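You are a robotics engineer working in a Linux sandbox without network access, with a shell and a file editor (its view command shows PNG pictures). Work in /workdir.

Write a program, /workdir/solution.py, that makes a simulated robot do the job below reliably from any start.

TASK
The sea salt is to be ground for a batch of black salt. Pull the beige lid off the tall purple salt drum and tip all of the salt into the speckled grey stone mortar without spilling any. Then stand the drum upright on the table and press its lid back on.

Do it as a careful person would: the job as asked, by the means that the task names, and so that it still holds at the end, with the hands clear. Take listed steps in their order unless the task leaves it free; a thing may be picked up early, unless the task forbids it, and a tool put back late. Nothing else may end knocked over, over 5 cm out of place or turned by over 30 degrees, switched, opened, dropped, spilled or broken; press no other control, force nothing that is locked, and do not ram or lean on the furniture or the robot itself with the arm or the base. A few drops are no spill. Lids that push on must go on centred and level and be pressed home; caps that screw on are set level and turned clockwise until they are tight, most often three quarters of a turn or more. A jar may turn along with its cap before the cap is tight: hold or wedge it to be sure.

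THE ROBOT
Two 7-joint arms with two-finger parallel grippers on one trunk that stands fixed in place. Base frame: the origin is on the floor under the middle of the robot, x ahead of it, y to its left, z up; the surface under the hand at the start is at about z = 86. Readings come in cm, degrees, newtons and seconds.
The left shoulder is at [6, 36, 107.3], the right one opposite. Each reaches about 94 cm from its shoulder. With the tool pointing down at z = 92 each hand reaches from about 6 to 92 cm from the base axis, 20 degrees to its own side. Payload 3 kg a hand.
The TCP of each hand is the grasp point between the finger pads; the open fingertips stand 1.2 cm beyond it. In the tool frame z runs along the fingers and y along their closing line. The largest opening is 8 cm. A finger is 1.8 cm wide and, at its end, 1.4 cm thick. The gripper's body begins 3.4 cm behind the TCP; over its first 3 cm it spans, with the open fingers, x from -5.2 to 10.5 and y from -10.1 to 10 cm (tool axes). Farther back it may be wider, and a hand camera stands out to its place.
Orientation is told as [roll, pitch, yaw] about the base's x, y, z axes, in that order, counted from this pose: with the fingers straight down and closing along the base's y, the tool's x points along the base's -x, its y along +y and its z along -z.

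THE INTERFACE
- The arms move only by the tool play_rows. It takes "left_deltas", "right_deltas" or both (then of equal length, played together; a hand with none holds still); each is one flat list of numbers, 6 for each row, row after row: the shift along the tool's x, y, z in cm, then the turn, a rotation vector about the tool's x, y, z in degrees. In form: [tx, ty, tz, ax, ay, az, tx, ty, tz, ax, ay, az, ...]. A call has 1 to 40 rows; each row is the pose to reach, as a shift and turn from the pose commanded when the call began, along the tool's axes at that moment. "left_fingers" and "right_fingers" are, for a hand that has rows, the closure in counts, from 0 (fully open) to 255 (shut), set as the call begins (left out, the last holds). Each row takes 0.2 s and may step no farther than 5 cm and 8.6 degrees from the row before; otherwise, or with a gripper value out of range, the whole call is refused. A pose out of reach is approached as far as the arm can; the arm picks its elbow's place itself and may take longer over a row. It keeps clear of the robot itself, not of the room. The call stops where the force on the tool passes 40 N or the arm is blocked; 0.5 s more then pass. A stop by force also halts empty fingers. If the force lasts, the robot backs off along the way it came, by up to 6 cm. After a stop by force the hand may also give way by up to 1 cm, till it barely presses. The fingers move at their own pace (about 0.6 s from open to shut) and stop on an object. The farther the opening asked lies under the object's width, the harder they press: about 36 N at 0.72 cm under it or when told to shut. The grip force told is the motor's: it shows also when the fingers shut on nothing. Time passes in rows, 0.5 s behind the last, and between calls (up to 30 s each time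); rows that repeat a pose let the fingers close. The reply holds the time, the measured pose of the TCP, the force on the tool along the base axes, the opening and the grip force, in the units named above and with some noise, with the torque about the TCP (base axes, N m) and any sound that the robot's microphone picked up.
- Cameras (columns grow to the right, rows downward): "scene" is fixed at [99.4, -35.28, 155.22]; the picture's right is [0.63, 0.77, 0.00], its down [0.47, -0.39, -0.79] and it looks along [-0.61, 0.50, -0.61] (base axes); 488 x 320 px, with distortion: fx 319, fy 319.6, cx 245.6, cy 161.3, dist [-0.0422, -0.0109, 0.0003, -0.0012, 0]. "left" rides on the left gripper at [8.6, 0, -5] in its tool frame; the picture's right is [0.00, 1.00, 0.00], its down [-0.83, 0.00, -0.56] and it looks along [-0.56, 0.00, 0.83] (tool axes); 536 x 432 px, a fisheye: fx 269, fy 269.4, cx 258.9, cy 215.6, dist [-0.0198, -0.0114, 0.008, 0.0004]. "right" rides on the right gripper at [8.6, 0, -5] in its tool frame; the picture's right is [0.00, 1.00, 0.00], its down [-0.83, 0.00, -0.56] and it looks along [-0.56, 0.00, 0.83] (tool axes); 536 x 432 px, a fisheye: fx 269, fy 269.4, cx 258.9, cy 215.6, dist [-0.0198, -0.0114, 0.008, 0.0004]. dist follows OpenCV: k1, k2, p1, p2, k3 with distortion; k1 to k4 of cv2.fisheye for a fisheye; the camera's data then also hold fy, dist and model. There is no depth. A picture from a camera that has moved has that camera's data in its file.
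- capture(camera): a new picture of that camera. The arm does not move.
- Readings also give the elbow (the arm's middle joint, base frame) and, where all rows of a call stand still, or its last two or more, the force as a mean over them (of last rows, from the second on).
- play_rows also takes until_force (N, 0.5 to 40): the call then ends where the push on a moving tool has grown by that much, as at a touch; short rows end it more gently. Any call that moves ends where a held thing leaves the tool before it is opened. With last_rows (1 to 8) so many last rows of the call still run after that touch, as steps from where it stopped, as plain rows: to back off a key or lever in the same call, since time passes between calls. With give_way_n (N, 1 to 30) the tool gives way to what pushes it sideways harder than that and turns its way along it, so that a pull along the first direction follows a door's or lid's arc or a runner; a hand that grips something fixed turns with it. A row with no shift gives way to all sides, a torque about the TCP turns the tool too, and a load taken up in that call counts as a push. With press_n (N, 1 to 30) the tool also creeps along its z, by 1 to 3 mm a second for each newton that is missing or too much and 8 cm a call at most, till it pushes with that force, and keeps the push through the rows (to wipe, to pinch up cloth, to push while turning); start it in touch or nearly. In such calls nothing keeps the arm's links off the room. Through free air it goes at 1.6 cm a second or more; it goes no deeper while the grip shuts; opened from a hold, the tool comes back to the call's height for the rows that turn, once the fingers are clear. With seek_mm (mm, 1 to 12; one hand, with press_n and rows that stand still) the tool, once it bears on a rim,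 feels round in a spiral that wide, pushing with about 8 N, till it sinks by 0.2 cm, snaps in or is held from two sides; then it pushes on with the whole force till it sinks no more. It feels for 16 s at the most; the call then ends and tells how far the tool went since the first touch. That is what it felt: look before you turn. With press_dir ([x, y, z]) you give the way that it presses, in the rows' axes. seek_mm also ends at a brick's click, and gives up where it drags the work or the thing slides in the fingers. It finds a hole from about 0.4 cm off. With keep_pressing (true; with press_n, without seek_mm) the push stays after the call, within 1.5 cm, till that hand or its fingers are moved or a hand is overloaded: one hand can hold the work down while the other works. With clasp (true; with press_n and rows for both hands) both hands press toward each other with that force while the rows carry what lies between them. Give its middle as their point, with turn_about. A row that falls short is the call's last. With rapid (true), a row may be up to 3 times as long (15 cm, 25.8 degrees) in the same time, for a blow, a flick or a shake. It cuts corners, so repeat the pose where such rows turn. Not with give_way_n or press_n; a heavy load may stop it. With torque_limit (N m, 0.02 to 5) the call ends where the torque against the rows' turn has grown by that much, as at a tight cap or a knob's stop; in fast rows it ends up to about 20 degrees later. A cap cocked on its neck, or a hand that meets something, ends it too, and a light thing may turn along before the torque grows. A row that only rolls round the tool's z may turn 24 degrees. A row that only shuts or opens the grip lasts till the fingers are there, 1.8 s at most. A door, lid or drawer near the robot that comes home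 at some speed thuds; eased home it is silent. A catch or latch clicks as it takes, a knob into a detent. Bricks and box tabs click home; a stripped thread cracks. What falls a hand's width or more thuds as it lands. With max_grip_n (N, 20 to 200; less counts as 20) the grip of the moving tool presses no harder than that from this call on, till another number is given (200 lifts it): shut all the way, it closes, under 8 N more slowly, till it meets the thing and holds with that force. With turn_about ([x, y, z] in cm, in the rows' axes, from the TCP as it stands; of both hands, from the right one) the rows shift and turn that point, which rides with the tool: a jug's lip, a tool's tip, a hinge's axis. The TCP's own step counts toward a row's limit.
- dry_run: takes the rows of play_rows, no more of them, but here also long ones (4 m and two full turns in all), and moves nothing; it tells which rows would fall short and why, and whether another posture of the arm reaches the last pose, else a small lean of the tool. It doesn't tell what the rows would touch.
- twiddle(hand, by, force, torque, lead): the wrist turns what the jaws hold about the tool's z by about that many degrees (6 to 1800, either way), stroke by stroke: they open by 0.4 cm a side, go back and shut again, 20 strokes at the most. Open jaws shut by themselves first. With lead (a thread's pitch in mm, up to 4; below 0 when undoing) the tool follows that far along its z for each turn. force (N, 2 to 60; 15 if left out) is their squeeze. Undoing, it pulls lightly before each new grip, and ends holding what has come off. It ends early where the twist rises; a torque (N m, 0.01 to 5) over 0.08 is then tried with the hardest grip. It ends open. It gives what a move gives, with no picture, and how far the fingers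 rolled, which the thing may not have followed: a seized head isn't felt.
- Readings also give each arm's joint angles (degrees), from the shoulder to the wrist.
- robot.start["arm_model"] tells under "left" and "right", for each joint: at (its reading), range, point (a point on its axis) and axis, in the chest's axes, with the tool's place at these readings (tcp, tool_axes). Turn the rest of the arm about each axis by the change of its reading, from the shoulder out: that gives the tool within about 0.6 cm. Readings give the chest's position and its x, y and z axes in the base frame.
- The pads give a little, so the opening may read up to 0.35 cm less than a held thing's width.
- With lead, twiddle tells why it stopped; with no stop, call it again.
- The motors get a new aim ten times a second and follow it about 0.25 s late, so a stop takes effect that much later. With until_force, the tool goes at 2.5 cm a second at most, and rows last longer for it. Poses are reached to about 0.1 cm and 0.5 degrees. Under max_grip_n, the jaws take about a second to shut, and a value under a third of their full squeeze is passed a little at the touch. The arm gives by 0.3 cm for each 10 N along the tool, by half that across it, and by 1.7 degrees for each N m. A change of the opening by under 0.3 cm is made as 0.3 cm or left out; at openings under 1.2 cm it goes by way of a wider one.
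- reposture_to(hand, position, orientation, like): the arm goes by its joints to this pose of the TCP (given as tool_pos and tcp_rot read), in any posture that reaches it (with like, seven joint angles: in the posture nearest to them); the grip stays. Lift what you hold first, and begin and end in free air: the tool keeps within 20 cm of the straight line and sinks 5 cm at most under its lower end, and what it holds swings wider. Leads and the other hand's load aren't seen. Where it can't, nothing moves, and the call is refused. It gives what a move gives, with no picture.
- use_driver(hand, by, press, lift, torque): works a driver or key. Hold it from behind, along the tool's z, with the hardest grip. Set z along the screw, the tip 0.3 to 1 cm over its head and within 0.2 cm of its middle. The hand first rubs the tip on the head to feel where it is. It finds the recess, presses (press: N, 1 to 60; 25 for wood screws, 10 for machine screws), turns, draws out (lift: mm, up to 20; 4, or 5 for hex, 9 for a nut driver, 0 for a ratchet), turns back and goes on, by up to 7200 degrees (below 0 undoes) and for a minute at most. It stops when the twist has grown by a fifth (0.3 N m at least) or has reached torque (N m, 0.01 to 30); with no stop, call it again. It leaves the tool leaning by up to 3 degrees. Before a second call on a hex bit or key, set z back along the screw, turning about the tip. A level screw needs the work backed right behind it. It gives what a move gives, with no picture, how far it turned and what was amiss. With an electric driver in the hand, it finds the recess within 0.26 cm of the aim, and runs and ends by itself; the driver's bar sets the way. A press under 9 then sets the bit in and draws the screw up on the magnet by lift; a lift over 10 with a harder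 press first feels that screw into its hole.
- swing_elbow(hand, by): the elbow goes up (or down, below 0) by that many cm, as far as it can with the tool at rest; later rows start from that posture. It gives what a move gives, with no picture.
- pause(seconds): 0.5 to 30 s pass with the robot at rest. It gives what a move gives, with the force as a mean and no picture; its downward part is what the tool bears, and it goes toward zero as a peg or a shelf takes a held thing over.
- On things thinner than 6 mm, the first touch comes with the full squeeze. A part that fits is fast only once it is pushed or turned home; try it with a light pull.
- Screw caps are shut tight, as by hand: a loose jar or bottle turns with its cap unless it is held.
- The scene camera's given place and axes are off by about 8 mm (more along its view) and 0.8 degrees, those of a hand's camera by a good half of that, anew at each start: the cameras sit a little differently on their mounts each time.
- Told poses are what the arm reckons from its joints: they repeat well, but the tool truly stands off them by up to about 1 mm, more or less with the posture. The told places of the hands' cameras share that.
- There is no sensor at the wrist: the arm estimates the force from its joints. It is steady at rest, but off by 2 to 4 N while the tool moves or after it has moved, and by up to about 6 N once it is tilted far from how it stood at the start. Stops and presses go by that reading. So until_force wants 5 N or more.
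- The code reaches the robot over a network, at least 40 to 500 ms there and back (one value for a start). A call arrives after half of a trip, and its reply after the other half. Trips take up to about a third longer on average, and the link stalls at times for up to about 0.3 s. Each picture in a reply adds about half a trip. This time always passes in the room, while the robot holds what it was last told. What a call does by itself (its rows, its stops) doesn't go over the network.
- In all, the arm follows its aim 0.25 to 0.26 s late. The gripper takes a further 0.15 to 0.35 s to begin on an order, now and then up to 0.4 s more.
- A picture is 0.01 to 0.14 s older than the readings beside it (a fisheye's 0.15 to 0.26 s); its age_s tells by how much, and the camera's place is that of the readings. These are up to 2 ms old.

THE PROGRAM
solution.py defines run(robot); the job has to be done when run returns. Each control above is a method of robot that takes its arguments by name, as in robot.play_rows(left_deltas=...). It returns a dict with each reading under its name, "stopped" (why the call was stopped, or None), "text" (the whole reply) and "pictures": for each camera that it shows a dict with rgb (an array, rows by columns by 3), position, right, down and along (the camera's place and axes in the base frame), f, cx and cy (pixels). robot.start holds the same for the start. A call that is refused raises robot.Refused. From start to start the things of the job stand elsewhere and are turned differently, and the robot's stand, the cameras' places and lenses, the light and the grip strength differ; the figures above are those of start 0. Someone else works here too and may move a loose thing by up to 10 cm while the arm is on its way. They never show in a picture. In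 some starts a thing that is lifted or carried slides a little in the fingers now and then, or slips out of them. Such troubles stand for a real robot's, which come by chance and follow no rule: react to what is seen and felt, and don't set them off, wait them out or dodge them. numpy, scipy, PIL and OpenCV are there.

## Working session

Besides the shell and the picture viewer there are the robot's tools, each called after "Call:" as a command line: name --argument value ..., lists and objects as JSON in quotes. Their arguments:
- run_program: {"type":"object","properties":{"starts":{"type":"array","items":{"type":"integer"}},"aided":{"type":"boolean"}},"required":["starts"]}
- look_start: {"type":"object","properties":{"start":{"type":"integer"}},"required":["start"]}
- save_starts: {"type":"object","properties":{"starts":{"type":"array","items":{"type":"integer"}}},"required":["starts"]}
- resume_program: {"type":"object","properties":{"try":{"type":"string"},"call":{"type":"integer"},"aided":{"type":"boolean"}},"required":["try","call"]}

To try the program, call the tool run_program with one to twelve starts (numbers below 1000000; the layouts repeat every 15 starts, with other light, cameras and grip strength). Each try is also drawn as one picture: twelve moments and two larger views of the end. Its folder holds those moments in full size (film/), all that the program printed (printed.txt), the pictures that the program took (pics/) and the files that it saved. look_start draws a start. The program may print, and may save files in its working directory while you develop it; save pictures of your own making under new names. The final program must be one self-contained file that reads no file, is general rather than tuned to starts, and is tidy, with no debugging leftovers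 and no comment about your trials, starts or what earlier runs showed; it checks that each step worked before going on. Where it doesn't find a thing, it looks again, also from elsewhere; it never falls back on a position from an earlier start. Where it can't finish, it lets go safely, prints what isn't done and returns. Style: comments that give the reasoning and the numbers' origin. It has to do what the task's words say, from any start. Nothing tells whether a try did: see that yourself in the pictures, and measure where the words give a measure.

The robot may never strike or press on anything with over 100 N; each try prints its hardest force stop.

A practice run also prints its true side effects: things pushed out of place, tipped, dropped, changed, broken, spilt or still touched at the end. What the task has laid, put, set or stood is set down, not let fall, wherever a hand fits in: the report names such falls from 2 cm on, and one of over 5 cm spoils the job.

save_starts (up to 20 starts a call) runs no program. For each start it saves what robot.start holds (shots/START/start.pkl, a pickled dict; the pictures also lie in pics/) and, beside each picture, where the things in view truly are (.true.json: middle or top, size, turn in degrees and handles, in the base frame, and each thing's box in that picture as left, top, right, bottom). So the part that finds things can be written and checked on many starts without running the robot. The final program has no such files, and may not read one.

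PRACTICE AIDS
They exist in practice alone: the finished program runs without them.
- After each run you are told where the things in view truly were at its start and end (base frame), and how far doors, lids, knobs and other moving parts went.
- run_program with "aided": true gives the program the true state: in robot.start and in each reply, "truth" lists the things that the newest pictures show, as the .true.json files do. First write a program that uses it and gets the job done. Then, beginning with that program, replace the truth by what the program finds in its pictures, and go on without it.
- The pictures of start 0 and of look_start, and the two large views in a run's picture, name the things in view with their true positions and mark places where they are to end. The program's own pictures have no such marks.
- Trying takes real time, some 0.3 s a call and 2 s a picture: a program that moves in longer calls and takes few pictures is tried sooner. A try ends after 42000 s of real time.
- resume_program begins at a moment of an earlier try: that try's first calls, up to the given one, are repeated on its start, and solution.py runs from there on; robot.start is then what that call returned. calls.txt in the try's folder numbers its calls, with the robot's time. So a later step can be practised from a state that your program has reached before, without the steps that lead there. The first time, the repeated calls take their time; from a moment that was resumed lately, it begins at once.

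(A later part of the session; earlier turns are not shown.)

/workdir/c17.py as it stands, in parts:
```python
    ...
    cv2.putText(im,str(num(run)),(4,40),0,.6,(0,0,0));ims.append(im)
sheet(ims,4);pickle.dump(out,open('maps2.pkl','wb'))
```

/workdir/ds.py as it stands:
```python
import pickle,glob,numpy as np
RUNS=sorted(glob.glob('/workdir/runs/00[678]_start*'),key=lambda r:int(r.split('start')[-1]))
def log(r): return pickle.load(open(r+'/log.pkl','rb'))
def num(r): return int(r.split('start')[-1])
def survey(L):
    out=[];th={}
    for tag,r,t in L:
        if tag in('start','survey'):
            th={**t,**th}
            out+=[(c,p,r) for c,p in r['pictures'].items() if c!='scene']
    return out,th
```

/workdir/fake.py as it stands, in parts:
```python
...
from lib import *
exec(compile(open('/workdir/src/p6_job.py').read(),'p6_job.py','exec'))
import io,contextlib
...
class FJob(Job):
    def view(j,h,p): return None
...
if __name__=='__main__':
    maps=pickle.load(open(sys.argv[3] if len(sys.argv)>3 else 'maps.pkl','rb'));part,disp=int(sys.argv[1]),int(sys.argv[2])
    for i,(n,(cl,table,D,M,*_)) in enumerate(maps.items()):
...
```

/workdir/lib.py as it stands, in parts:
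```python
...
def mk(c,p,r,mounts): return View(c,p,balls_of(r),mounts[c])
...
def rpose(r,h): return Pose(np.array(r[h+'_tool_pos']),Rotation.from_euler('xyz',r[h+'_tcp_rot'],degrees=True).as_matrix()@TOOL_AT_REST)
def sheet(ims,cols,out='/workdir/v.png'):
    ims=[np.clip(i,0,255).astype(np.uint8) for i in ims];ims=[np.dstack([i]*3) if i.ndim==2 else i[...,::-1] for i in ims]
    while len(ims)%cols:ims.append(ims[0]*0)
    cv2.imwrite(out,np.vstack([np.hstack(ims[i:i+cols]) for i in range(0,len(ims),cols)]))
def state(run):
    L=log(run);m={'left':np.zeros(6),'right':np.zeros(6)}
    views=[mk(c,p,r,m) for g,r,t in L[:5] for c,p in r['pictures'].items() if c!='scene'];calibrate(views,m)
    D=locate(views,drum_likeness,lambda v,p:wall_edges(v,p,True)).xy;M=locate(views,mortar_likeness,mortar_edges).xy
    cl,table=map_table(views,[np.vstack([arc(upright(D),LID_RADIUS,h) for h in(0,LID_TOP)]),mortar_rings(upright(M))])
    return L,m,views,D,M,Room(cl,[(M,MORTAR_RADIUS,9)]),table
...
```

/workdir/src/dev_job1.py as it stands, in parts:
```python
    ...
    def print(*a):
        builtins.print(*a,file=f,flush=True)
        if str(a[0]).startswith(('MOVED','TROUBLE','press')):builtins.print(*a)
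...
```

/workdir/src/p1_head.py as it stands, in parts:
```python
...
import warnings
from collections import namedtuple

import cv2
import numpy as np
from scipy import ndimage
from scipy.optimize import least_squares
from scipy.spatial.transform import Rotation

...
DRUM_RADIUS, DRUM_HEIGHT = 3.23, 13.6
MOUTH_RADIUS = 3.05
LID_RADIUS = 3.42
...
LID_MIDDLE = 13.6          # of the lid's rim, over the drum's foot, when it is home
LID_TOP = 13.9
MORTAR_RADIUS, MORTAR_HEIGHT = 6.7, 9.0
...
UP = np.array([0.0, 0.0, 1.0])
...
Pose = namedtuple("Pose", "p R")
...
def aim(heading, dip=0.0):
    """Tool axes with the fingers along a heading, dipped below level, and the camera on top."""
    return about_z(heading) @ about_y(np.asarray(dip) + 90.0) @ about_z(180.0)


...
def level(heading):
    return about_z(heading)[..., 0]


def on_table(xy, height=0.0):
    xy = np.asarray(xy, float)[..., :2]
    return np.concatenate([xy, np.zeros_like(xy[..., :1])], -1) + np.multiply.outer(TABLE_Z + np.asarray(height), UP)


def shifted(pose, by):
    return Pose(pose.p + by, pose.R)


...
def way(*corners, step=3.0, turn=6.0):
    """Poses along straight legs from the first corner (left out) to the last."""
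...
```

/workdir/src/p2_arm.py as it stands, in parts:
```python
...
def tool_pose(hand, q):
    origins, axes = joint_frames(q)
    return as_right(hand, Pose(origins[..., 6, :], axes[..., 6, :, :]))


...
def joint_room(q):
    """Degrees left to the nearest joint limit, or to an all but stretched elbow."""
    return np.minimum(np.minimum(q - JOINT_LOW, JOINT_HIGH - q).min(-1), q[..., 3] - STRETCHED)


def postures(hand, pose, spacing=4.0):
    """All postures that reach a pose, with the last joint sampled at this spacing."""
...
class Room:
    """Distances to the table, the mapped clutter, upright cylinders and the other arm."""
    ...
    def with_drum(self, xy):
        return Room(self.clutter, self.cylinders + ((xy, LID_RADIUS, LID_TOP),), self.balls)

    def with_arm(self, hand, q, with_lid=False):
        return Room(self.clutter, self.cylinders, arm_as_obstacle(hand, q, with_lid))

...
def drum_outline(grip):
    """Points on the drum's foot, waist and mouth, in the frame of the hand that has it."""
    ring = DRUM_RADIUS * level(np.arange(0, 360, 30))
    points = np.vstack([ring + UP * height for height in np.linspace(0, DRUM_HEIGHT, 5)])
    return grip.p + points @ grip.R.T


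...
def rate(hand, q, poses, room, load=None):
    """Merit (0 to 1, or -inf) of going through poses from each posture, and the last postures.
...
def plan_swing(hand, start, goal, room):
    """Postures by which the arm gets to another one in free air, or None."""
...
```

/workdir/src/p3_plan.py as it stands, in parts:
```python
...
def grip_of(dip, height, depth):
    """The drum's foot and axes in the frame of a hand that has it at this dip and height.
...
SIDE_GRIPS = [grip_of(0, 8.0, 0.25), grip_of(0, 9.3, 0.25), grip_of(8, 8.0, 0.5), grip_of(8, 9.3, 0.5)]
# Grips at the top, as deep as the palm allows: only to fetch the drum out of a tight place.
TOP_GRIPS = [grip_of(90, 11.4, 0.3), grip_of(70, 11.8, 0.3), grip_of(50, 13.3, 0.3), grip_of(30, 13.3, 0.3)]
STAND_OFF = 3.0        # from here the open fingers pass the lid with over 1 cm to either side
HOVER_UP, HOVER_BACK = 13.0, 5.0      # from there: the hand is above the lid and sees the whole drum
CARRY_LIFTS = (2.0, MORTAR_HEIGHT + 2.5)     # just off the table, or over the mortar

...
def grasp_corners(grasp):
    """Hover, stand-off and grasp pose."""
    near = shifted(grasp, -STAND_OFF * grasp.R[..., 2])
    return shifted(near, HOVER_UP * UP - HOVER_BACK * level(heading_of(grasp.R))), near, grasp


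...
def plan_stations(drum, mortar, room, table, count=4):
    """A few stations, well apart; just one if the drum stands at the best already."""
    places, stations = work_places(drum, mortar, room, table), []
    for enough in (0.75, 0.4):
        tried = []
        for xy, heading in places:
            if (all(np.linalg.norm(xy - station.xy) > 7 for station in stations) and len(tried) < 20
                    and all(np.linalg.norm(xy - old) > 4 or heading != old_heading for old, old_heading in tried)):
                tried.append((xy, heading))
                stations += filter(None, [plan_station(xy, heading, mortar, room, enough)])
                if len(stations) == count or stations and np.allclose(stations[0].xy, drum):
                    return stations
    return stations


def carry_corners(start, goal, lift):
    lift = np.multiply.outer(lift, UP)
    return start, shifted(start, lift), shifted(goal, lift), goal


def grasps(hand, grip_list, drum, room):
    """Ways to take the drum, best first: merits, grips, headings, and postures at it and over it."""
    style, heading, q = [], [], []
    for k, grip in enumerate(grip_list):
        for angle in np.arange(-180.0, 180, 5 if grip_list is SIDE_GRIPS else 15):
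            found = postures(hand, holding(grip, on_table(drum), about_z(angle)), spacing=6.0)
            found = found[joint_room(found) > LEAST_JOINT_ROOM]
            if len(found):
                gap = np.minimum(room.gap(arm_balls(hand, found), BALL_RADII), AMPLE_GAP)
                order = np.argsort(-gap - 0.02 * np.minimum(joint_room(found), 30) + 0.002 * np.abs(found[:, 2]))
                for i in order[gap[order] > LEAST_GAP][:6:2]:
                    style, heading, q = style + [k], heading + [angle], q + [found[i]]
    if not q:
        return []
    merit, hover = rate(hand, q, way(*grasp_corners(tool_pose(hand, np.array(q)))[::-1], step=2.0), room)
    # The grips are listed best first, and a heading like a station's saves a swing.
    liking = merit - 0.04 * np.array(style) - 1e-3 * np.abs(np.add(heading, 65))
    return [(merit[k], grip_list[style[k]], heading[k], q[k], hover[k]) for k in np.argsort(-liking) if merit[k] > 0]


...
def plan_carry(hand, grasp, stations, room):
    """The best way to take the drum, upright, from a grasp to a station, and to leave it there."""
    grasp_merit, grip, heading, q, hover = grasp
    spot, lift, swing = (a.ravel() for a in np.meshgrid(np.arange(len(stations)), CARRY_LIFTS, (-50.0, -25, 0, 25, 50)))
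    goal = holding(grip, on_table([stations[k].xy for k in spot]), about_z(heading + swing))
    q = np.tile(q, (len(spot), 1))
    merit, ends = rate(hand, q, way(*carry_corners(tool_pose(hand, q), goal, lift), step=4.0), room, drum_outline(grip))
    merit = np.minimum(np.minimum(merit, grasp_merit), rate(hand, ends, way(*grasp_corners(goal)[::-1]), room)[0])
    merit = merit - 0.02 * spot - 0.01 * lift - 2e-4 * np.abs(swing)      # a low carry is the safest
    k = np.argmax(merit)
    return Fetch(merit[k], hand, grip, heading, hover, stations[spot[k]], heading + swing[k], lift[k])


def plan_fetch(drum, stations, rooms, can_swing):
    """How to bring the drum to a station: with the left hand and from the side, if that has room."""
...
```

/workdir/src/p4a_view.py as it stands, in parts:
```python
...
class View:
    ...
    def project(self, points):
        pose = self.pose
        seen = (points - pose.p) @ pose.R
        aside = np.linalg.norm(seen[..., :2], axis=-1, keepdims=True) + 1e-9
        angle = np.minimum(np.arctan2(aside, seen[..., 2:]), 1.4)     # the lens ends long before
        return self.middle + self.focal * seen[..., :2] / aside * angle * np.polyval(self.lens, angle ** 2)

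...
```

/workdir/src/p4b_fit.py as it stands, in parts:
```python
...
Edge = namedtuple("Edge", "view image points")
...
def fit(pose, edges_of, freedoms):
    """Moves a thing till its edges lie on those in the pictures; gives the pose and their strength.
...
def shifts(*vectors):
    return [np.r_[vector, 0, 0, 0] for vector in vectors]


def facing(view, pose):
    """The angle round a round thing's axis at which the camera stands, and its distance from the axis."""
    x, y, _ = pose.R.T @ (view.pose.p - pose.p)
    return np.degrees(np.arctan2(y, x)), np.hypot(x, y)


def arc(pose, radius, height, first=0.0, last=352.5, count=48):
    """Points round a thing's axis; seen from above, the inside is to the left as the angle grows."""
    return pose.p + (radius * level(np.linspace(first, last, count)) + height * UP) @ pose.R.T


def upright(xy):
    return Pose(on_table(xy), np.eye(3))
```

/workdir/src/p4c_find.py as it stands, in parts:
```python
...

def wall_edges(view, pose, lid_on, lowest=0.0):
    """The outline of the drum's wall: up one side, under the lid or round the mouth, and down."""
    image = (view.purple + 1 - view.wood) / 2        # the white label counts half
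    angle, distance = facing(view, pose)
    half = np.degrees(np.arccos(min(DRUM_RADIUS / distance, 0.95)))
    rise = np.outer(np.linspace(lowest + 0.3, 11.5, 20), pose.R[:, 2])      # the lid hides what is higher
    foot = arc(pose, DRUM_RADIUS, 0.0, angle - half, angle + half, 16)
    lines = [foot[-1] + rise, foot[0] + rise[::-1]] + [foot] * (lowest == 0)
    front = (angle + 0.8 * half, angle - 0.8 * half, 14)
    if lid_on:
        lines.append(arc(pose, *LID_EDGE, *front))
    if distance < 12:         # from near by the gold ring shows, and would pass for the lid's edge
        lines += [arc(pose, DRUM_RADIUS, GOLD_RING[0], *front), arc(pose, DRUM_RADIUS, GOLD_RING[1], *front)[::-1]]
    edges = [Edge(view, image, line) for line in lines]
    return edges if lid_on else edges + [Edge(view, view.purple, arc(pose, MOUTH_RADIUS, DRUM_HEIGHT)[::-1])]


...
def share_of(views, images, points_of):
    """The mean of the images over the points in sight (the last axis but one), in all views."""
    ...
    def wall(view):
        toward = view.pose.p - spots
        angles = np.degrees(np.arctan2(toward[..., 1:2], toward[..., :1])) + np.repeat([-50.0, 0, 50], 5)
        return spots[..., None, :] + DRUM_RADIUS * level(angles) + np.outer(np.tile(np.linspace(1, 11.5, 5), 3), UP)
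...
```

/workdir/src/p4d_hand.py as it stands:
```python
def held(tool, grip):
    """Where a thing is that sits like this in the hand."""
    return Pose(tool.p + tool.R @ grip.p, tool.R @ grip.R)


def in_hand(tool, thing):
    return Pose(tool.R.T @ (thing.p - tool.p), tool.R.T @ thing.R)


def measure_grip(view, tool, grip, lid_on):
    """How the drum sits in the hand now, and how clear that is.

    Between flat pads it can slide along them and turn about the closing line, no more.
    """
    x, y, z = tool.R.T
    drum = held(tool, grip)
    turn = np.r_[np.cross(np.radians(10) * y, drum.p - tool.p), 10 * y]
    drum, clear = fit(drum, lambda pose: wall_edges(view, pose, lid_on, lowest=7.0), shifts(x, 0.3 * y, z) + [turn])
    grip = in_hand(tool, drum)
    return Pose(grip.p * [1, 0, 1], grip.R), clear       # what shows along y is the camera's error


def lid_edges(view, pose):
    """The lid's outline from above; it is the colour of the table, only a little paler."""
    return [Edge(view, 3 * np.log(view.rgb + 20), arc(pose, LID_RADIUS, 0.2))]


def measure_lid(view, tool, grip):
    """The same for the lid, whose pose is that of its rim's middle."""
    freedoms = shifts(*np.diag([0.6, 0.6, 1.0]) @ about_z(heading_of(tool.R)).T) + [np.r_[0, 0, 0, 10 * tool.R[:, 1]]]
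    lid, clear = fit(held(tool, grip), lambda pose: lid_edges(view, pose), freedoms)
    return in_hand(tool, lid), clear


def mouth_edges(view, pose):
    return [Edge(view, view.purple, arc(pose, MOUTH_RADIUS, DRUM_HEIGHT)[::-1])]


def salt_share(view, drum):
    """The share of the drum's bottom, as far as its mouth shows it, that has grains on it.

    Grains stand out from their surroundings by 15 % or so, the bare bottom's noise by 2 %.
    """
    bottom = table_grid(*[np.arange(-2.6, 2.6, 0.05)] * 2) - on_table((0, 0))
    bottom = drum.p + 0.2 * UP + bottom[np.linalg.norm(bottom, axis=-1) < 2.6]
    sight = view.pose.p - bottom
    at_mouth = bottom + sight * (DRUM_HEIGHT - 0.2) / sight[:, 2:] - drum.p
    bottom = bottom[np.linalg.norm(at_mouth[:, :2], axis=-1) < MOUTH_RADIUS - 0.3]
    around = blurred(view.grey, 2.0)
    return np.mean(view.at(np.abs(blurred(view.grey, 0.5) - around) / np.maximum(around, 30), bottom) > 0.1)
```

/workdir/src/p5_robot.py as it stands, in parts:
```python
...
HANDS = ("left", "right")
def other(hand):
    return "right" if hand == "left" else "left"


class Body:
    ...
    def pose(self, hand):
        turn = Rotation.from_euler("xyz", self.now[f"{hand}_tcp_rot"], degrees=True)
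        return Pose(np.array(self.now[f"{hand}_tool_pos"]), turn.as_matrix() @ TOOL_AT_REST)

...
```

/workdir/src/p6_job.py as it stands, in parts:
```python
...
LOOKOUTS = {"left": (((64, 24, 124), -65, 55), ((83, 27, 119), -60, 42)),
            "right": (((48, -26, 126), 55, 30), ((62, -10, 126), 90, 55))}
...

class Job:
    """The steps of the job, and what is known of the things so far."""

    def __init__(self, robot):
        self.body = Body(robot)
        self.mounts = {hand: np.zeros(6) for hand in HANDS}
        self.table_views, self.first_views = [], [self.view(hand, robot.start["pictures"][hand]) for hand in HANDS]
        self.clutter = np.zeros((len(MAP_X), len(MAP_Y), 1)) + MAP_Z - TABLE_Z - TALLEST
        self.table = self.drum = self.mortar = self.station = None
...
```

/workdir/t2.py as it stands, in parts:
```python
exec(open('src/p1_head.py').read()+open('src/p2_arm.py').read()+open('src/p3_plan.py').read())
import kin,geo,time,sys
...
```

View /workdir/v.png

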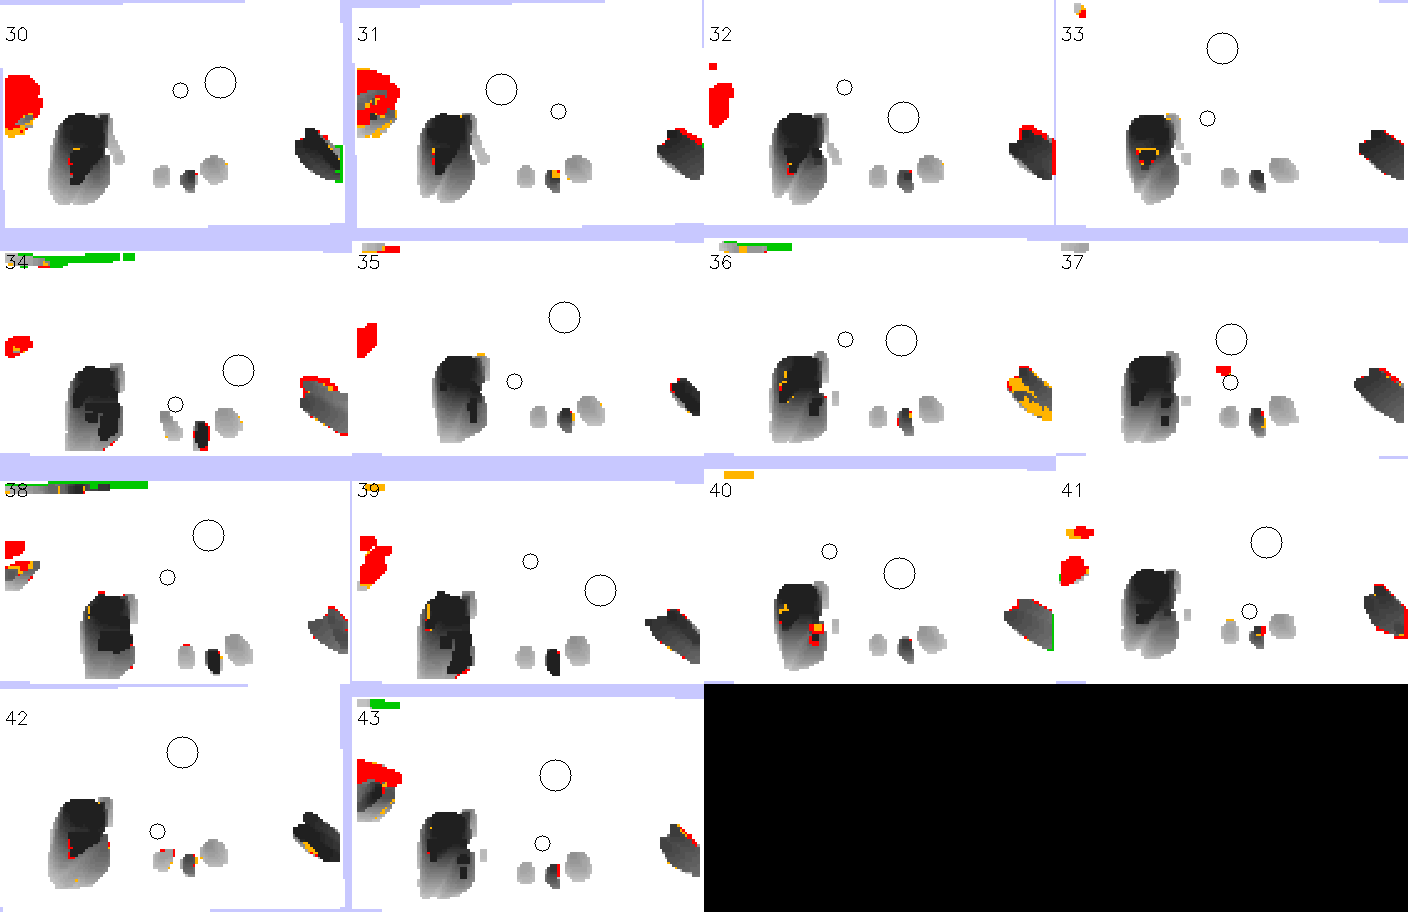

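```bash
cd /workdir && python3 - <<'E'
from lib import *
L,m,views,D,M,room,table=state('runs/011_start31')
ims=[]
for v in views:
    im=v.rgb.copy()
    for p in v.project(arc(upright((66,-54)),7,0)): cv2.circle(im,(int(p[0]),int(p[1])),1,(0,255,0),1)
    ims.append(cv2.resize(im,None,fx=.75,fy=.75))
sheet(ims,3)
E
```

```text
(no output)
```

View /workdir/v.png

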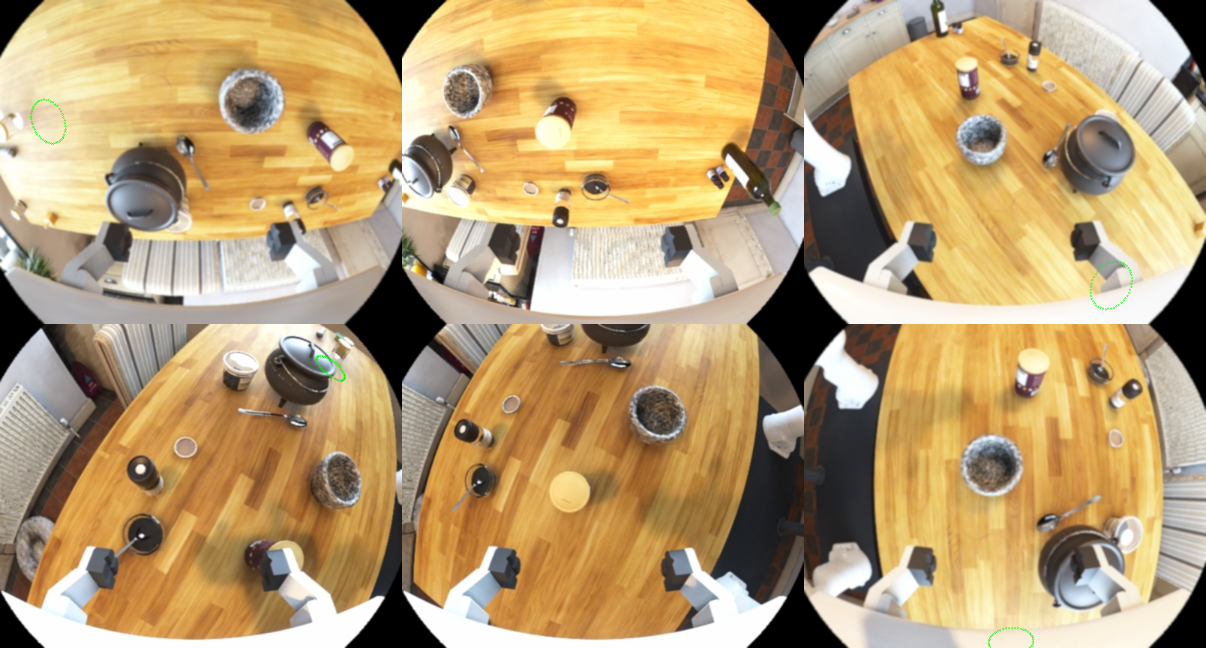

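```bash
cd /workdir && python3 - <<'E'
s=open('src/p3_plan.py').read()
old=s[s.index("def carry_corners"):s.index("def grasps(")]
s=s.replace(old,"")
old=s[s.index("    q = np.tile(q, (len(spot), 1))"):s.index("    merit = merit - 0.02 * spot")]
new='''    q, up = np.tile(q, (len(spot), 1)), np.outer(lift, UP)
    start = tool_pose(hand, q)
    # Straight up the drum meets nothing, however near the map has its neighbours.
    legs = (([start, shifted(start, up)], None), ([shifted(start, up), shifted(goal, up), goal], drum_outline(grip)),
            (grasp_corners(goal)[::-1], None))
    for corners, load in legs:
        leg_merit, q = rate(hand, q, way(*corners, step=4.0), room, load)
        merit = np.minimum(merit, leg_merit)
'''
s=s.replace(old,new).replace("    grasp_merit, grip, heading, q, hover = grasp","    merit, grip, heading, q, hover = grasp")
s=s.replace("CARRY_LIFTS = (2.0,","CARRY_LIFTS = (2.5,")
open('src/p3_plan.py','w').write(s)
E
cat > c18.py <<'E'
from lib import *
exec(open('src/p6_job.py').read().split('class Job')[0])
def rest(h):
    p,hd,d=LOOKOUTS[h][0];q=postures(h,Pose(np.array(p,float),aim(hd,d)));q=q[joint_room(q)>20];return q[np.argmin(np.abs(q[:,2]))]
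R={h:rest(h) for h in HANDS};ALL=SIDE_GRIPS+TOP_GRIPS
part=int(sys.argv[1]);i=0
for f in('maps.pkl','maps2.pkl'):
  for n,(cl,table,D,M,*_) in pickle.load(open(f,'rb')).items():
    i+=1
    if i%2!=part: continue
    room=Room(cl,[(M,MORTAR_RADIUS,9)]);st=plan_stations(D,M,room,table)
    if np.allclose(st[0].xy,D): print(n%15,n,'in place');continue
    rooms={h:room.with_arm(other(h),R[other(h)]) for h in HANDS}
    cs=lambda h,q:plan_swing(h,R[h],q,rooms[h].with_drum(D)) is not None
    out=[]
    for k in(4,2):
        TOP_GRIPS[:]=ALL[4:4+k];x=plan_fetch(D,st,rooms,cs)
        out.append(x and f'{x.merit:.2f} {x.hand} g{[g is x.grip for g in ALL].index(True)} h{x.heading:.0f} l{x.lift}')
        if x and [g is x.grip for g in ALL].index(True)<6: break
    print(n%15,n,D.round(),*out,flush=True)
E
export OMP_NUM_THREADS=1; (python3 c18.py 0 > o0.txt & python3 c18.py 1 > o1.txt; wait); cat o0.txt o1.txt | sort -n
```

```text
0 0 [61. 12.] 0.93 left g0 h15 l2.5
0 15 [61. 12.] 0.93 left g0 h15 l2.5
0 30 [61. 12.] 0.91 left g0 h15 l2.5
1 1 [69. 22.] 0.97 left g0 h-65 l2.5
1 16 [69. 22.] 0.97 left g0 h-65 l2.5
1 31 [69. 22.] 0.97 left g0 h-65 l2.5
2 17 [60. -4.] 0.97 left g0 h-65 l2.5
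2 2 [60. -4.] 0.97 left g0 h-65 l2.5
2 32 [60. -4.] 0.97 left g0 h-65 l2.5
3 18 [72.  0.] 0.97 left g0 h-65 l2.5
3 3 [72.  0.] 0.97 left g0 h-65 l2.5
3 33 [72.  0.] 0.97 left g0 h-65 l2.5
4 19 [95. 10.] 0.51 left g7 h-15 l2.5 0.41 left g3 h10 l2.5
4 34 [95. 10.] 0.53 left g7 h-15 l2.5 0.42 left g3 h10 l11.5
4 4 [95. 10.] 0.51 left g7 h-15 l2.5 0.40 left g3 h10 l11.5
5 20 [86.  4.] 0.89 left g3 h-65 l11.5
5 35 [86.  4.] 0.89 left g2 h-65 l11.5
5 5 [86.  4.] 0.89 left g2 h-65 l11.5
6 21 [69. -4.] 0.95 left g0 h-10 l2.5
6 36 [69. -4.] 0.96 left g0 h-10 l2.5
6 6 [69. -4.] 0.95 left g0 h-10 l2.5
7 22 [86. 10.] 0.85 left g6 h-30 l11.5 None
7 37 [86.  9.] 0.88 left g7 h-60 l11.5 0.33 left g3 h-80 l11.5
7 7 [86. 10.] 0.85 left g6 h-30 l11.5 None
8 23 [73.  7.] 0.93 left g0 h-100 l2.5
8 38 [73.  7.] 0.97 left g0 h-100 l2.5
8 8 [73.  7.] 0.93 left g0 h-100 l2.5
9 24 in place
9 39 in place
10 10 [ 63. -10.] 0.97 left g0 h-65 l2.5
10 40 [ 63. -10.] 0.97 left g0 h-65 l2.5
11 11 [87. 17.] 0.96 left g1 h15 l2.5
11 41 [87. 17.] 0.96 left g1 h15 l2.5
12 12 [84.  2.] 0.87 left g1 h-45 l2.5
12 27 [84.  2.] 0.97 left g6 h-45 l2.5 0.58 left g5 h-15 l2.5
12 42 [84.  2.] 0.97 left g0 h-65 l2.5
13 13 [88. 16.] 0.93 left g3 h15 l2.5
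13 43 [88. 16.] 0.88 left g3 h-40 l11.5
14 14 [63. -1.] 0.97 left g0 h-65 l2.5
14 29 [63. -1.] 0.97 left g0 h-65 l2.5
```

```bash
cd /workdir && python3 - <<'E'
s=open('src/p3_plan.py').read()
old=s[s.index("# Grips at the top, as deep"):s.index("STAND_OFF = 3.0")]
new='''# Grips from above, only to fetch the drum out of a tight place: the pads lie on the wall just
# under the lid's edge, and the palm stays 0.3 clear of the lid.
TOP_GRIPS = [grip_of(90, 11.4, 0.3), grip_of(70, 11.8, 0.3), grip_of(60, 11.9, 0.35), grip_of(50, 11.4, 1.0), grip_of(35, 11.5, 1.05)]
'''
open('src/p3_plan.py','w').write(s.replace(old,new))
s=open('src/p4c_find.py').read()
old=s[s.index("def wall_edges"):s.index("    image = (view.purple + 1")]
new='''def lid_edges(view, pose):
    """The lid's outline from above, round its rim's middle; it is only a little paler than the table."""
    return [Edge(view, 2 * np.log(view.rgb + 20), arc(pose, LID_RADIUS, 0.2))]


def from_above(view, pose):
    """Whether the drum's top hides most of its wall."""
    return facing(view, pose)[1] < min(6.0, 0.8 * ((view.pose.p - pose.p) @ pose.R[:, 2] - LID_TOP))


def mouth_edges(view, pose):
    return [Edge(view, view.purple, arc(pose, MOUTH_RADIUS, DRUM_HEIGHT)[::-1])]


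def drum_edges(view, pose, lid_on, lowest=0.0):
    """The drum's outline: up one side, under the lid or round the mouth, and down."""
    if from_above(view, pose):
        return lid_edges(view, shifted(pose, LID_MIDDLE * pose.R[:, 2])) if lid_on else mouth_edges(view, pose)
'''
s=s.replace(old,new).replace("    edges = [Edge(view, image, line) for line in lines]\n    return edges if lid_on else edges + [Edge(view, view.purple, arc(pose, MOUTH_RADIUS, DRUM_HEIGHT)[::-1])]","    return [Edge(view, image, line) for line in lines] + mouth_edges(view, pose) * (not lid_on)")
open('src/p4c_find.py','w').write(s)
s=open('src/p4d_hand.py').read()
s=s.replace(s[s.index("def lid_edges"):s.index("def measure_lid")],"").replace(s[s.index("def mouth_edges"):s.index("def salt_share")],"")
s=s.replace('''    drum, clear = fit(drum, lambda pose: wall_edges(view, pose, lid_on, lowest=7.0), shifts(x, 0.3 * y, z) + [turn])''','''    freedoms = shifts(x, 0.3 * y, z) + [turn] * (not from_above(view, drum))      # a circle hardly shows its tilt
    drum, clear = fit(drum, lambda pose: drum_edges(view, pose, lid_on, lowest=7.0), freedoms)''')
open('src/p4d_hand.py','w').write(s)
E
sed -i 's/wall_edges(v,p,True)/drum_edges(v,p,True)/' lib.py
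cat > c19.py <<'E'
from lib import *
rng=np.random.default_rng(0)
for run in sorted(glob.glob('runs/011*')+glob.glob('runs/012*'),key=num):
    L,m,views,D,M,room,table=state(run);o=[]
    for g,r,t in L:
        for c,p in r['pictures'].items():
            if c=='scene':continue
            v=mk(c,p,r,m)
            if 'salt drum' not in t: continue
            T=np.array(t['salt drum']['centre'])
            if g.endswith('grasp') or g=='survey':
                P=upright(T)
                if from_above(v,P):
                    f,cl=fit(upright(T[:2]+[.4,-.3]),lambda q:drum_edges(v,q,True),shifts((1,0,0),(0,1,0)))
                    f2,c2=fit(upright(T[:2]+[0,8.]),lambda q:lid_edges(v,shifted(q,13.6*UP)),shifts((1,0,0),(0,1,0)))
                    o.append(f'{g[-5:]} {(f.p-T)[:2]} {cl:.2f}/{c2:.2f}')
            if g.endswith('check_lid'):
                tool=rpose(r,'right');lid=Pose(np.array(t['salt drum lid']['centre']),np.eye(3))
                gr,cl=measure_lid(v,tool,in_hand(tool,shifted(lid,[.2,.2,.4])));o.append(f'L{np.linalg.norm(held(tool,gr).p-lid.p):.2f} {cl:.2f}')
            if g.endswith('check_grip') and from_above(v,Pose(T-6.8*UP,np.eye(3))) and t['salt drum']['tilt']<10: o.append('GRIP ABOVE')
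    print(num(run),*o,sep=' | ')
E
python3 c19.py; export OMP_NUM_THREADS=1; sed -i 's/for k in(4,2)/for k in(5,4)/; s/index(True)<6/index(True)<8/' c18.py; (python3 c18.py 0 > o0.txt & python3 c18.py 1 > o1.txt; wait); cat o0.txt o1.txt | sort -n | grep -E "^(4|5|7|12|13) "
```

```text
30 | L0.86 0.61 | L0.69 0.62 | L0.04 0.84
31 | urvey [-0.08 -0.1 ] 0.96/0.36 | L0.14 0.85 | L0.14 0.84 | L0.15 0.84 | L0.09 0.94
32 | urvey [ 0.01 -0.1 ] 0.98/0.46 | L0.12 0.74 | L0.11 0.74 | L0.11 0.73 | L0.13 0.83
33 | L0.13 0.85 | L0.16 0.87 | L0.16 0.87 | L0.09 0.86
34 | grasp [ 0.03 -0.1 ] 0.97/0.61 | grasp [ 0.   -0.13] 0.98/0.59
35 | L0.18 0.75 | L0.22 0.73 | L0.22 0.84 | L0.16 0.73 | L0.16 0.72 | L0.22 0.85
36 | L0.10 0.83 | L0.11 0.83 | L0.10 0.83 | L0.09 0.90
37 | grasp [-0.12 -0.15] 0.99/0.50
38 | L0.16 0.61 | L0.15 0.60 | L0.14 0.61 | L0.11 0.75
39 | L0.03 0.88 | L0.09 0.87 | L0.07 0.87 | L0.08 0.89
40 | urvey [-0.09 -0.01] 0.95/0.39 | L0.67 0.58 | L0.14 0.67 | L0.15 0.67 | L0.07 0.79
41 | L0.25 0.77 | L0.23 0.78 | L0.23 0.78 | L0.08 0.84
42 | L0.10 0.81 | L0.10 0.82 | L0.15 0.81 | L0.13 0.91
43 | L0.35 0.78 | L0.30 0.79 | L0.32 0.79 | L0.37 0.90
4 19 [95. 10.] 0.56 left g8 h-15 l2.5 0.41 left g3 h10 l2.5
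4 34 [95. 10.] 0.58 left g8 h-15 l2.5 0.42 left g3 h10 l11.5
4 4 [95. 10.] 0.56 left g8 h-15 l2.5 0.40 left g3 h10 l11.5
5 20 [86.  4.] 0.89 left g3 h-65 l11.5
5 35 [86.  4.] 0.89 left g2 h-65 l11.5
5 5 [86.  4.] 0.89 left g2 h-65 l11.5
7 22 [86. 10.] 0.88 left g7 h-30 l11.5
7 37 [86.  9.] 0.88 left g7 h-30 l11.5
7 7 [86. 10.] 0.88 left g7 h-30 l11.5
12 12 [84.  2.] 0.87 left g1 h-45 l2.5
12 27 [84.  2.] 0.91 left g6 h-30 l2.5
12 42 [84.  2.] 0.97 left g0 h-65 l2.5
13 13 [88. 16.] 0.93 left g3 h15 l2.5
13 43 [88. 16.] 0.88 left g3 h-40 l11.5
```

```bash
cd /workdir && sed -i 's/Edge(view, 2 \* np.log(view.rgb + 20)/Edge(view, np.log(view.rgb + 20)/' src/p4c_find.py && sed -i "s/if g.endswith('check_lid'):/if g.endswith('press_lid\/check_lid'):/; s/gr,cl=measure_lid(v,tool,in_hand(tool,shifted(lid,\[.2,.2,.4\])));o.append(f'L{np.linalg.norm(held(tool,gr).p-lid.p):.2f} {cl:.2f}')/o+=[(lambda gr,cl:f'L{np.linalg.norm(held(tool,gr).p-lid.p):.2f} {cl:.2f}')(*measure_lid(v,tool,in_hand(tool,shifted(lid,d)))) for d in([0,0,0],[.2,.2,.4],[0,.2,1.0],[-.3,0,-.5])]/" c19.py && python3 c19.py
```

```text
30 | L0.04 0.67 | L0.03 0.68 | L0.06 0.68 | L0.05 0.68
31 | urvey [-0.08 -0.1 ] 0.79/0.20 | L0.08 0.80 | L0.07 0.81 | L0.08 0.80 | L0.07 0.81
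32 | urvey [ 0.01 -0.1 ] 0.82/0.29 | L0.11 0.65 | L0.10 0.65 | L0.12 0.65 | L0.11 0.65
33 | L0.10 0.69 | L0.10 0.68 | L0.11 0.68 | L0.09 0.68
34 | grasp [ 0.05 -0.1 ] 0.84/0.44 | grasp [ 0.   -0.13] 0.85/0.41
35 | L0.22 0.66 | L0.23 0.67 | L0.23 0.67 | L0.23 0.67 | L0.21 0.67 | L0.22 0.67 | L0.22 0.67 | L0.22 0.66
36 | L0.12 0.72 | L0.12 0.71 | L0.13 0.72 | L0.12 0.71
37 | grasp [-0.11 -0.13] 0.92/0.00
38 | L0.15 0.56 | L0.14 0.57 | L0.11 0.57 | L0.12 0.57
39 | L0.11 0.74 | L0.10 0.73 | L0.09 0.73 | L0.09 0.73
40 | urvey [-0.09 -0.01] 0.76/0.24 | L0.03 0.60 | L0.04 0.61 | L0.07 0.61 | L0.08 0.61
41 | L0.10 0.68 | L0.15 0.69 | L0.17 0.69 | L0.17 0.69
42 | L0.13 0.77 | L0.13 0.76 | L0.13 0.77 | L0.11 0.76
43 | L0.35 0.74 | L0.35 0.73 | L0.35 0.74 | L0.36 0.73
```

```bash
cd /workdir && cat > c20.py <<'E'
from lib import *
for run in sorted(glob.glob('runs/011*')+glob.glob('runs/012*'),key=num):
    L,m,views,D,M,room,table=state(run)
    for g,r,t in L:
        if g.endswith('stand_drum/check_grip') and 'salt drum' in t:
            v=mk('left',r['pictures']['left'],r,m);tool=rpose(r,'left');T=np.array(t['salt drum']['centre']);lid='take' in g
            P=Pose(T-6.8*UP,np.eye(3));o=[]
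            for d in(-1,0,1.5,2.5,3.5):
                gr,cl=measure_grip(v,tool,in_hand(tool,shifted(P,d*UP)),lid);H=held(tool,gr);o.append(f'{(H.p+6.8*H.R[:,2]-T)[2]:5.2f} {np.degrees(np.arccos(H.R[2,2])):3.0f} {cl:.2f}')
            print(num(run),int(lid),t['salt drum']['tilt'],*o,sep=' | ')
E
python3 c20.py
```

```text
30 | 1 | 0 | -0.22   1 0.64 | -0.17   1 0.63 | -0.15   1 0.64 |  3.51   4 0.13 |  2.96   0 0.14
31 | 1 | 0 | -0.09   0 0.56 | -0.08   0 0.56 | -0.17   1 0.56 |  2.71   2 0.11 |  2.91   0 0.10
31 | 0 | 1 | -0.05   0 0.66 | -0.05   0 0.66 |  0.98   2 0.22 |  2.63   3 0.20 |  2.62   3 0.20
32 | 1 | 0 | -0.20   1 0.59 | -0.23   1 0.60 | -0.21   1 0.59 |  1.87   1 0.16 |  3.65   2 0.13
32 | 0 | 4 | -0.09   4 0.64 | -0.09   4 0.64 |  0.01   5 0.61 |  3.42   3 0.15 |  3.40   2 0.15
33 | 1 | 0 | -0.10   1 0.60 | -0.12   1 0.60 | -0.10   1 0.60 |  2.98   1 0.15 |  4.09   0 0.11
33 | 0 | 0 |  0.03   1 0.71 |  0.03   0 0.71 |  0.03   0 0.71 |  2.59   1 0.21 |  3.70   0 0.19
35 | 1 | 5 | -0.06   4 0.50 |  0.06   4 0.49 |  0.07   4 0.49 |  0.01   4 0.49 |  0.55   5 0.34
35 | 0 | 0 | -0.08   0 0.66 | -0.08   0 0.66 |  1.07   1 0.20 |  1.69   0 0.18 |  3.22   1 0.17
35 | 0 | 0 | -0.11   0 0.70 | -0.10   0 0.70 | -0.12   0 0.70 |  3.13  17 0.25 |  3.67   3 0.15
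36 | 1 | 0 | -0.22   0 0.62 | -0.05   1 0.61 | -0.13   0 0.61 |  4.29  15 0.16 |  1.58   7 0.26
36 | 0 | 2 | -0.04   3 0.69 | -0.05   3 0.69 |  0.38   4 0.44 |  3.63  11 0.18 |  3.26   2 0.16
38 | 1 | 0 | -0.24   0 0.50 | -0.26   0 0.50 | -0.23   0 0.49 |  3.01   2 0.11 |  3.83   3 0.11
38 | 0 | 1 | -0.13   0 0.51 | -0.12   0 0.51 | -0.03   1 0.48 |  2.73   0 0.17 |  2.73   0 0.17
39 | 0 | 0 |  0.03   0 0.69 |  0.04   0 0.70 |  0.02   0 0.70 |  0.56   1 0.35 |  2.87   2 0.21
40 | 1 | 0 | -0.25   1 0.56 | -0.27   2 0.56 | -0.12   1 0.56 |  4.28  14 0.17 |  4.27   8 0.11
40 | 0 | 0 | -0.03   0 0.68 | -0.03   0 0.68 |  0.44   0 0.26 |  2.51   4 0.22 |  3.85   0 0.20
41 | 1 | 0 |  0.22   0 0.63 |  0.25   0 0.63 |  0.28   1 0.63 |  0.18   0 0.63 |  4.08   2 0.14
41 | 0 | 0 |  0.03   0 0.65 |  0.04   0 0.66 |  2.36  12 0.21 |  2.49   0 0.18 |  2.83   0 0.17
42 | 1 | 0 | -0.26   0 0.56 | -0.25   1 0.56 | -0.26   0 0.56 |  4.20   9 0.11 |  4.01   7 0.12
42 | 0 | 0 | -0.15   0 0.63 | -0.14   1 0.63 |  0.56   7 0.38 |  3.02   1 0.18 |  3.00   1 0.19
43 | 1 | 1 |  0.01   0 0.52 |  0.02   1 0.52 |  0.05   0 0.52 |  0.02   1 0.52 |  4.53   0 0.10
43 | 0 | 0 | -0.10   0 0.55 | -0.10   0 0.55 |  0.62   3 0.18 |  2.17   0 0.15 |  3.20   0 0.16
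```

```bash
cd /workdir && python3 - <<'E'
s=open('src/p4d_hand.py').read()
old=s[s.index("    drum, clear = fit(drum, lambda pose: drum_edges"):s.index("    grip = in_hand(tool, drum)")]
new='''    # A fit draws in from 1 cm off; along its axis the drum may have slid farther.
    drum, clear = max((fit(shifted(drum, slide * drum.R[:, 2]), lambda pose: drum_edges(view, pose, lid_on, lowest=7.0), freedoms)
                       for slide in (1.0, 0.0, -1.0, -2.0, -3.0)), key=lambda found: found[1])
'''
open('src/p4d_hand.py','w').write(s.replace(old,new))
E
sed -i 's/for d in(-1,0,1.5,2.5,3.5)/for d in(-1.5,0,1.5,2.5,3.5)/' c20.py; python3 c20.py
```

```text
30 | 1 | 0 | -0.09   0 0.64 | -0.17   0 0.64 | -0.15   1 0.64 | -0.17   1 0.64 | -0.19   0 0.64
31 | 1 | 0 | -0.08   0 0.56 | -0.08   0 0.56 | -0.10   0 0.56 | -0.07   0 0.56 | -0.10   0 0.56
31 | 0 | 1 | -0.04   0 0.67 | -0.04   0 0.66 | -0.03   0 0.67 | -0.05   0 0.67 | -0.05   0 0.66
32 | 1 | 0 | -0.21   1 0.60 | -0.23   1 0.60 | -0.20   1 0.59 | -0.18   1 0.59 | -0.15   0 0.59
32 | 0 | 4 | -0.07   4 0.64 | -0.09   4 0.64 | -0.08   4 0.64 | -0.08   4 0.64 | -0.09   4 0.64
33 | 1 | 0 | -0.14   1 0.60 | -0.11   1 0.60 | -0.14   1 0.60 | -0.17   1 0.60 | -0.16   1 0.60
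33 | 0 | 0 |  0.04   0 0.71 |  0.04   0 0.71 |  0.03   0 0.71 |  0.05   0 0.72 |  0.04   0 0.71
35 | 1 | 5 |  1.17   0 0.47 | -0.00   4 0.50 | -0.05   4 0.50 |  0.02   4 0.50 |  0.03   4 0.49
35 | 0 | 0 | -0.08   0 0.66 | -0.07   0 0.67 | -0.08   0 0.66 | -0.08   0 0.66 | -0.08   0 0.66
35 | 0 | 0 | -0.11   0 0.70 | -0.11   0 0.71 | -0.10   0 0.71 | -0.11   0 0.71 | -0.09   0 0.71
36 | 1 | 0 | -0.19   0 0.62 | -0.20   0 0.62 | -0.22   0 0.62 | -0.23   0 0.62 | -0.24   0 0.62
36 | 0 | 2 | -0.04   3 0.70 | -0.05   3 0.69 | -0.04   3 0.69 | -0.04   3 0.70 | -0.04   3 0.69
38 | 1 | 0 | -0.33   1 0.50 | -0.36   1 0.50 | -0.28   0 0.50 | -0.31   1 0.50 | -0.32   1 0.50
38 | 0 | 1 | -0.12   0 0.51 | -0.12   0 0.51 | -0.11   0 0.51 | -0.12   0 0.51 | -0.11   0 0.51
39 | 0 | 0 |  0.03   0 0.70 |  0.03   0 0.70 |  0.03   0 0.70 |  0.03   0 0.70 |  0.03   0 0.70
40 | 1 | 0 | -0.18   1 0.56 | -0.19   1 0.56 | -0.22   1 0.56 | -0.17   1 0.56 | -0.12   1 0.56
40 | 0 | 0 | -0.05   1 0.68 | -0.05   1 0.68 | -0.04   0 0.68 | -0.04   1 0.68 | -0.03   0 0.68
41 | 1 | 0 |  0.25   0 0.63 |  0.22   0 0.63 |  0.20   0 0.64 |  0.18   0 0.63 |  0.24   0 0.63
41 | 0 | 0 |  0.03   0 0.65 |  0.03   0 0.66 |  0.04   0 0.66 |  0.04   0 0.65 |  0.03   0 0.65
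42 | 1 | 0 | -7.95   7 0.60 | -0.28   0 0.56 | -0.26   1 0.56 | -0.24   1 0.56 | -0.26   0 0.56
42 | 0 | 0 | -0.16   1 0.63 | -0.15   0 0.63 | -0.15   1 0.63 | -0.15   1 0.63 | -0.16   1 0.63
43 | 1 | 1 |  0.20 nan 0.52 |  0.11   0 0.52 |  0.03   1 0.52 |  0.04   1 0.52 |  0.05   1 0.52
43 | 0 | 0 | -0.09   0 0.55 | -0.09   0 0.56 | -0.09   0 0.55 | -0.09   0 0.55 | -0.10   0 0.55/workdir/c20.py:9: RuntimeWarning: invalid value encountered in arccos
  gr,cl=measure_grip(v,tool,in_hand(tool,shifted(P,d*UP)),lid);H=held(tool,gr);o.append(f'{(H.p+6.8*H.R[:,2]-T)[2]:5.2f} {np.degrees(np.arccos(H.R[2,2])):3.0f} {cl:.2f}')
```

```bash
cd /workdir && python3 - <<'E'
s=open('src/p4c_find.py').read()
old=s[s.index("def from_above"):s.index("    image = (view.purple + 1")]
new='''def top_edges(view, pose, lid_on):
    """The outline of the drum's lid, or its open mouth."""
    if lid_on:
        return lid_edges(view, shifted(pose, LID_MIDDLE * pose.R[:, 2]))
    return [Edge(view, view.purple, arc(pose, MOUTH_RADIUS, DRUM_HEIGHT)[::-1])]


def wall_edges(view, pose, lid_on, lowest=0.0):
    """The outline of the drum's wall: up one side, under the lid or round the mouth, and down."""
'''
s=s.replace(old,new).replace("    return [Edge(view, image, line) for line in lines] + mouth_edges(view, pose) * (not lid_on)",'''    return [Edge(view, image, line) for line in lines] + ([] if lid_on else top_edges(view, pose, lid_on))


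def from_above(view, pose):
    """Whether the drum's top hides most of its wall."""
    return facing(view, pose)[1] < min(6.0, 0.8 * ((view.pose.p - pose.p) @ pose.R[:, 2] - LID_TOP))


def drum_edges(view, pose, lid_on):
    return (top_edges if from_above(view, pose) else wall_edges)(view, pose, lid_on)''')
open('src/p4c_find.py','w').write(s)
s=open('src/p4d_hand.py').read()
old=s[s.index("    drum = held(tool, grip)\n"):s.index("    grip = in_hand(tool, drum)")]
new='''    drum, freedoms = held(tool, grip), shifts(x, 0.3 * y, z)
    if from_above(view, drum):        # a circle hardly shows its tilt
        edges_of = partial(top_edges, view, lid_on=lid_on)
    else:
        edges_of = partial(wall_edges, view, lid_on=lid_on, lowest=7.0)
        freedoms.append(np.r_[np.cross(np.radians(10) * y, drum.p - tool.p), 10 * y])
    # A fit draws in from 1 cm off; along its axis the drum may have slid farther.
    drum, clear = max((fit(shifted(drum, slide * drum.R[:, 2]), edges_of, freedoms) for slide in (1, 0, -1, -2, -3)),
                      key=lambda found: found[1])
'''
s=s.replace(old,new).replace("fit(held(tool, grip), lambda pose: lid_edges(view, pose), freedoms)","fit(held(tool, grip), partial(lid_edges, view), freedoms)")
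open('src/p4d_hand.py','w').write(s)
s=open('src/p1_head.py').read()
s=s.replace("from collections import namedtuple\n","from collections import namedtuple\nfrom functools import partial\n").replace("from scipy.optimize import least_squares\n","")
open('src/p1_head.py','w').write(s)
E
grep -n least_squares src/p*; python3 c20.py 2>&1 | grep -E "^(42|35)"; cat runs/012_start35/calls.txt | head -5; ls runs/012_start35; cat > c21.py <<'E'
from lib import *
# purple share of the top, lid on and off
def top_purple(views,xy):
    disc=on_table(xy,DRUM_HEIGHT)+np.vstack([r*level(np.arange(0,360,30)) for r in(0.8,1.6,2.3)])
    return share_of(views,[v.purple for v in views],lambda v:disc)
for run in sorted(glob.glob('runs/011*')+glob.glob('runs/012*'),key=num)[:6]:
    L,m,views,D,M,room,table=state(run)
    off=[(mk(c,p,r,m),t) for g,r,t in L if g.endswith('peek/check_lid') for c,p in r['pictures'].items()]
    print(num(run),round(top_purple(views,D),2),[round(top_purple([v],t['salt drum']['centre']),2) for v,t in off])
E
python3 c21.py
```

```text
35 | 1 | 5 | -0.24   0 0.65 | -0.00   4 0.50 | -0.02   4 0.50 |  0.02   4 0.50 |  0.03   4 0.49
35 | 0 | 0 | -0.08   0 0.66 | -0.07   0 0.67 | -0.08   0 0.66 | -0.08   0 0.66 | -0.08   0 0.66
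35 | 0 | 0 | -0.11   0 0.70 | -0.11   0 0.71 | -0.10   0 0.71 | -0.11   0 0.71 | -0.09   0 0.71
42 | 1 | 0 | -0.28   0 0.56 | -0.28   0 0.56 | -0.26   1 0.56 | -0.24   1 0.56 | -0.26   0 0.56
42 | 0 | 0 | -0.16   1 0.63 | -0.15   0 0.63 | -0.15   1 0.63 | -0.15   1 0.63 | -0.16   1 0.63
1 1.7 s reposture_to
2 3.4 s reposture_to
3 4.6 s pause
4 4.8 s capture
5 6.5 s reposture_to
calls.txt
detail.txt
film
film.png
log.pkl
pics
printed.txt
solution.py
30 0.0 [np.float64(0.0), np.float64(0.0)]
31 0.0 [np.float64(0.0), np.float64(0.0), np.float64(0.0)]
32 0.0 [np.float64(0.0), np.float64(0.0), np.float64(0.0)]
33 0.0 [np.float64(0.01), np.float64(0.0), np.float64(0.0)]
34 0.0 []
35 0.0 [np.float64(0.0), np.float64(0.0), np.float64(0.0), np.float64(0.0)]
```

```bash
cd /workdir && cat > c21.py <<'E'
from lib import *
ims=[]
for run in sorted(glob.glob('runs/011*')+glob.glob('runs/012*'),key=num)[1:4]:
    L,m,views,D,M,room,table=state(run)
    off=[(mk(c,p,r,m),t) for g,r,t in L if g.endswith('peek/check_lid') for c,p in r['pictures'].items()]
    ims+=[off[0][0].rgb,off[-1][0].rgb]
    def top(views,xy):
        disc=on_table(xy,DRUM_HEIGHT)+np.vstack([r*level(np.arange(0,360,30)) for r in(0.8,1.6,2.3)])
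        return share_of(views,[v.wood for v in views],lambda v:disc)
    print(num(run),round(top(views,D),2),[round(top([v],t['salt drum']['centre']),2) for v,t in off])
sheet([cv2.resize(i,None,fx=.7,fy=.7) for i in ims],3)
E
python3 c21.py
```

```text
31 0.68 [np.float64(0.02), np.float64(0.03), np.float64(0.03)]
32 0.66 [np.float64(0.01), np.float64(0.01), np.float64(0.01)]
33 0.54 [np.float64(0.1), np.float64(0.08), np.float64(0.09)]
```

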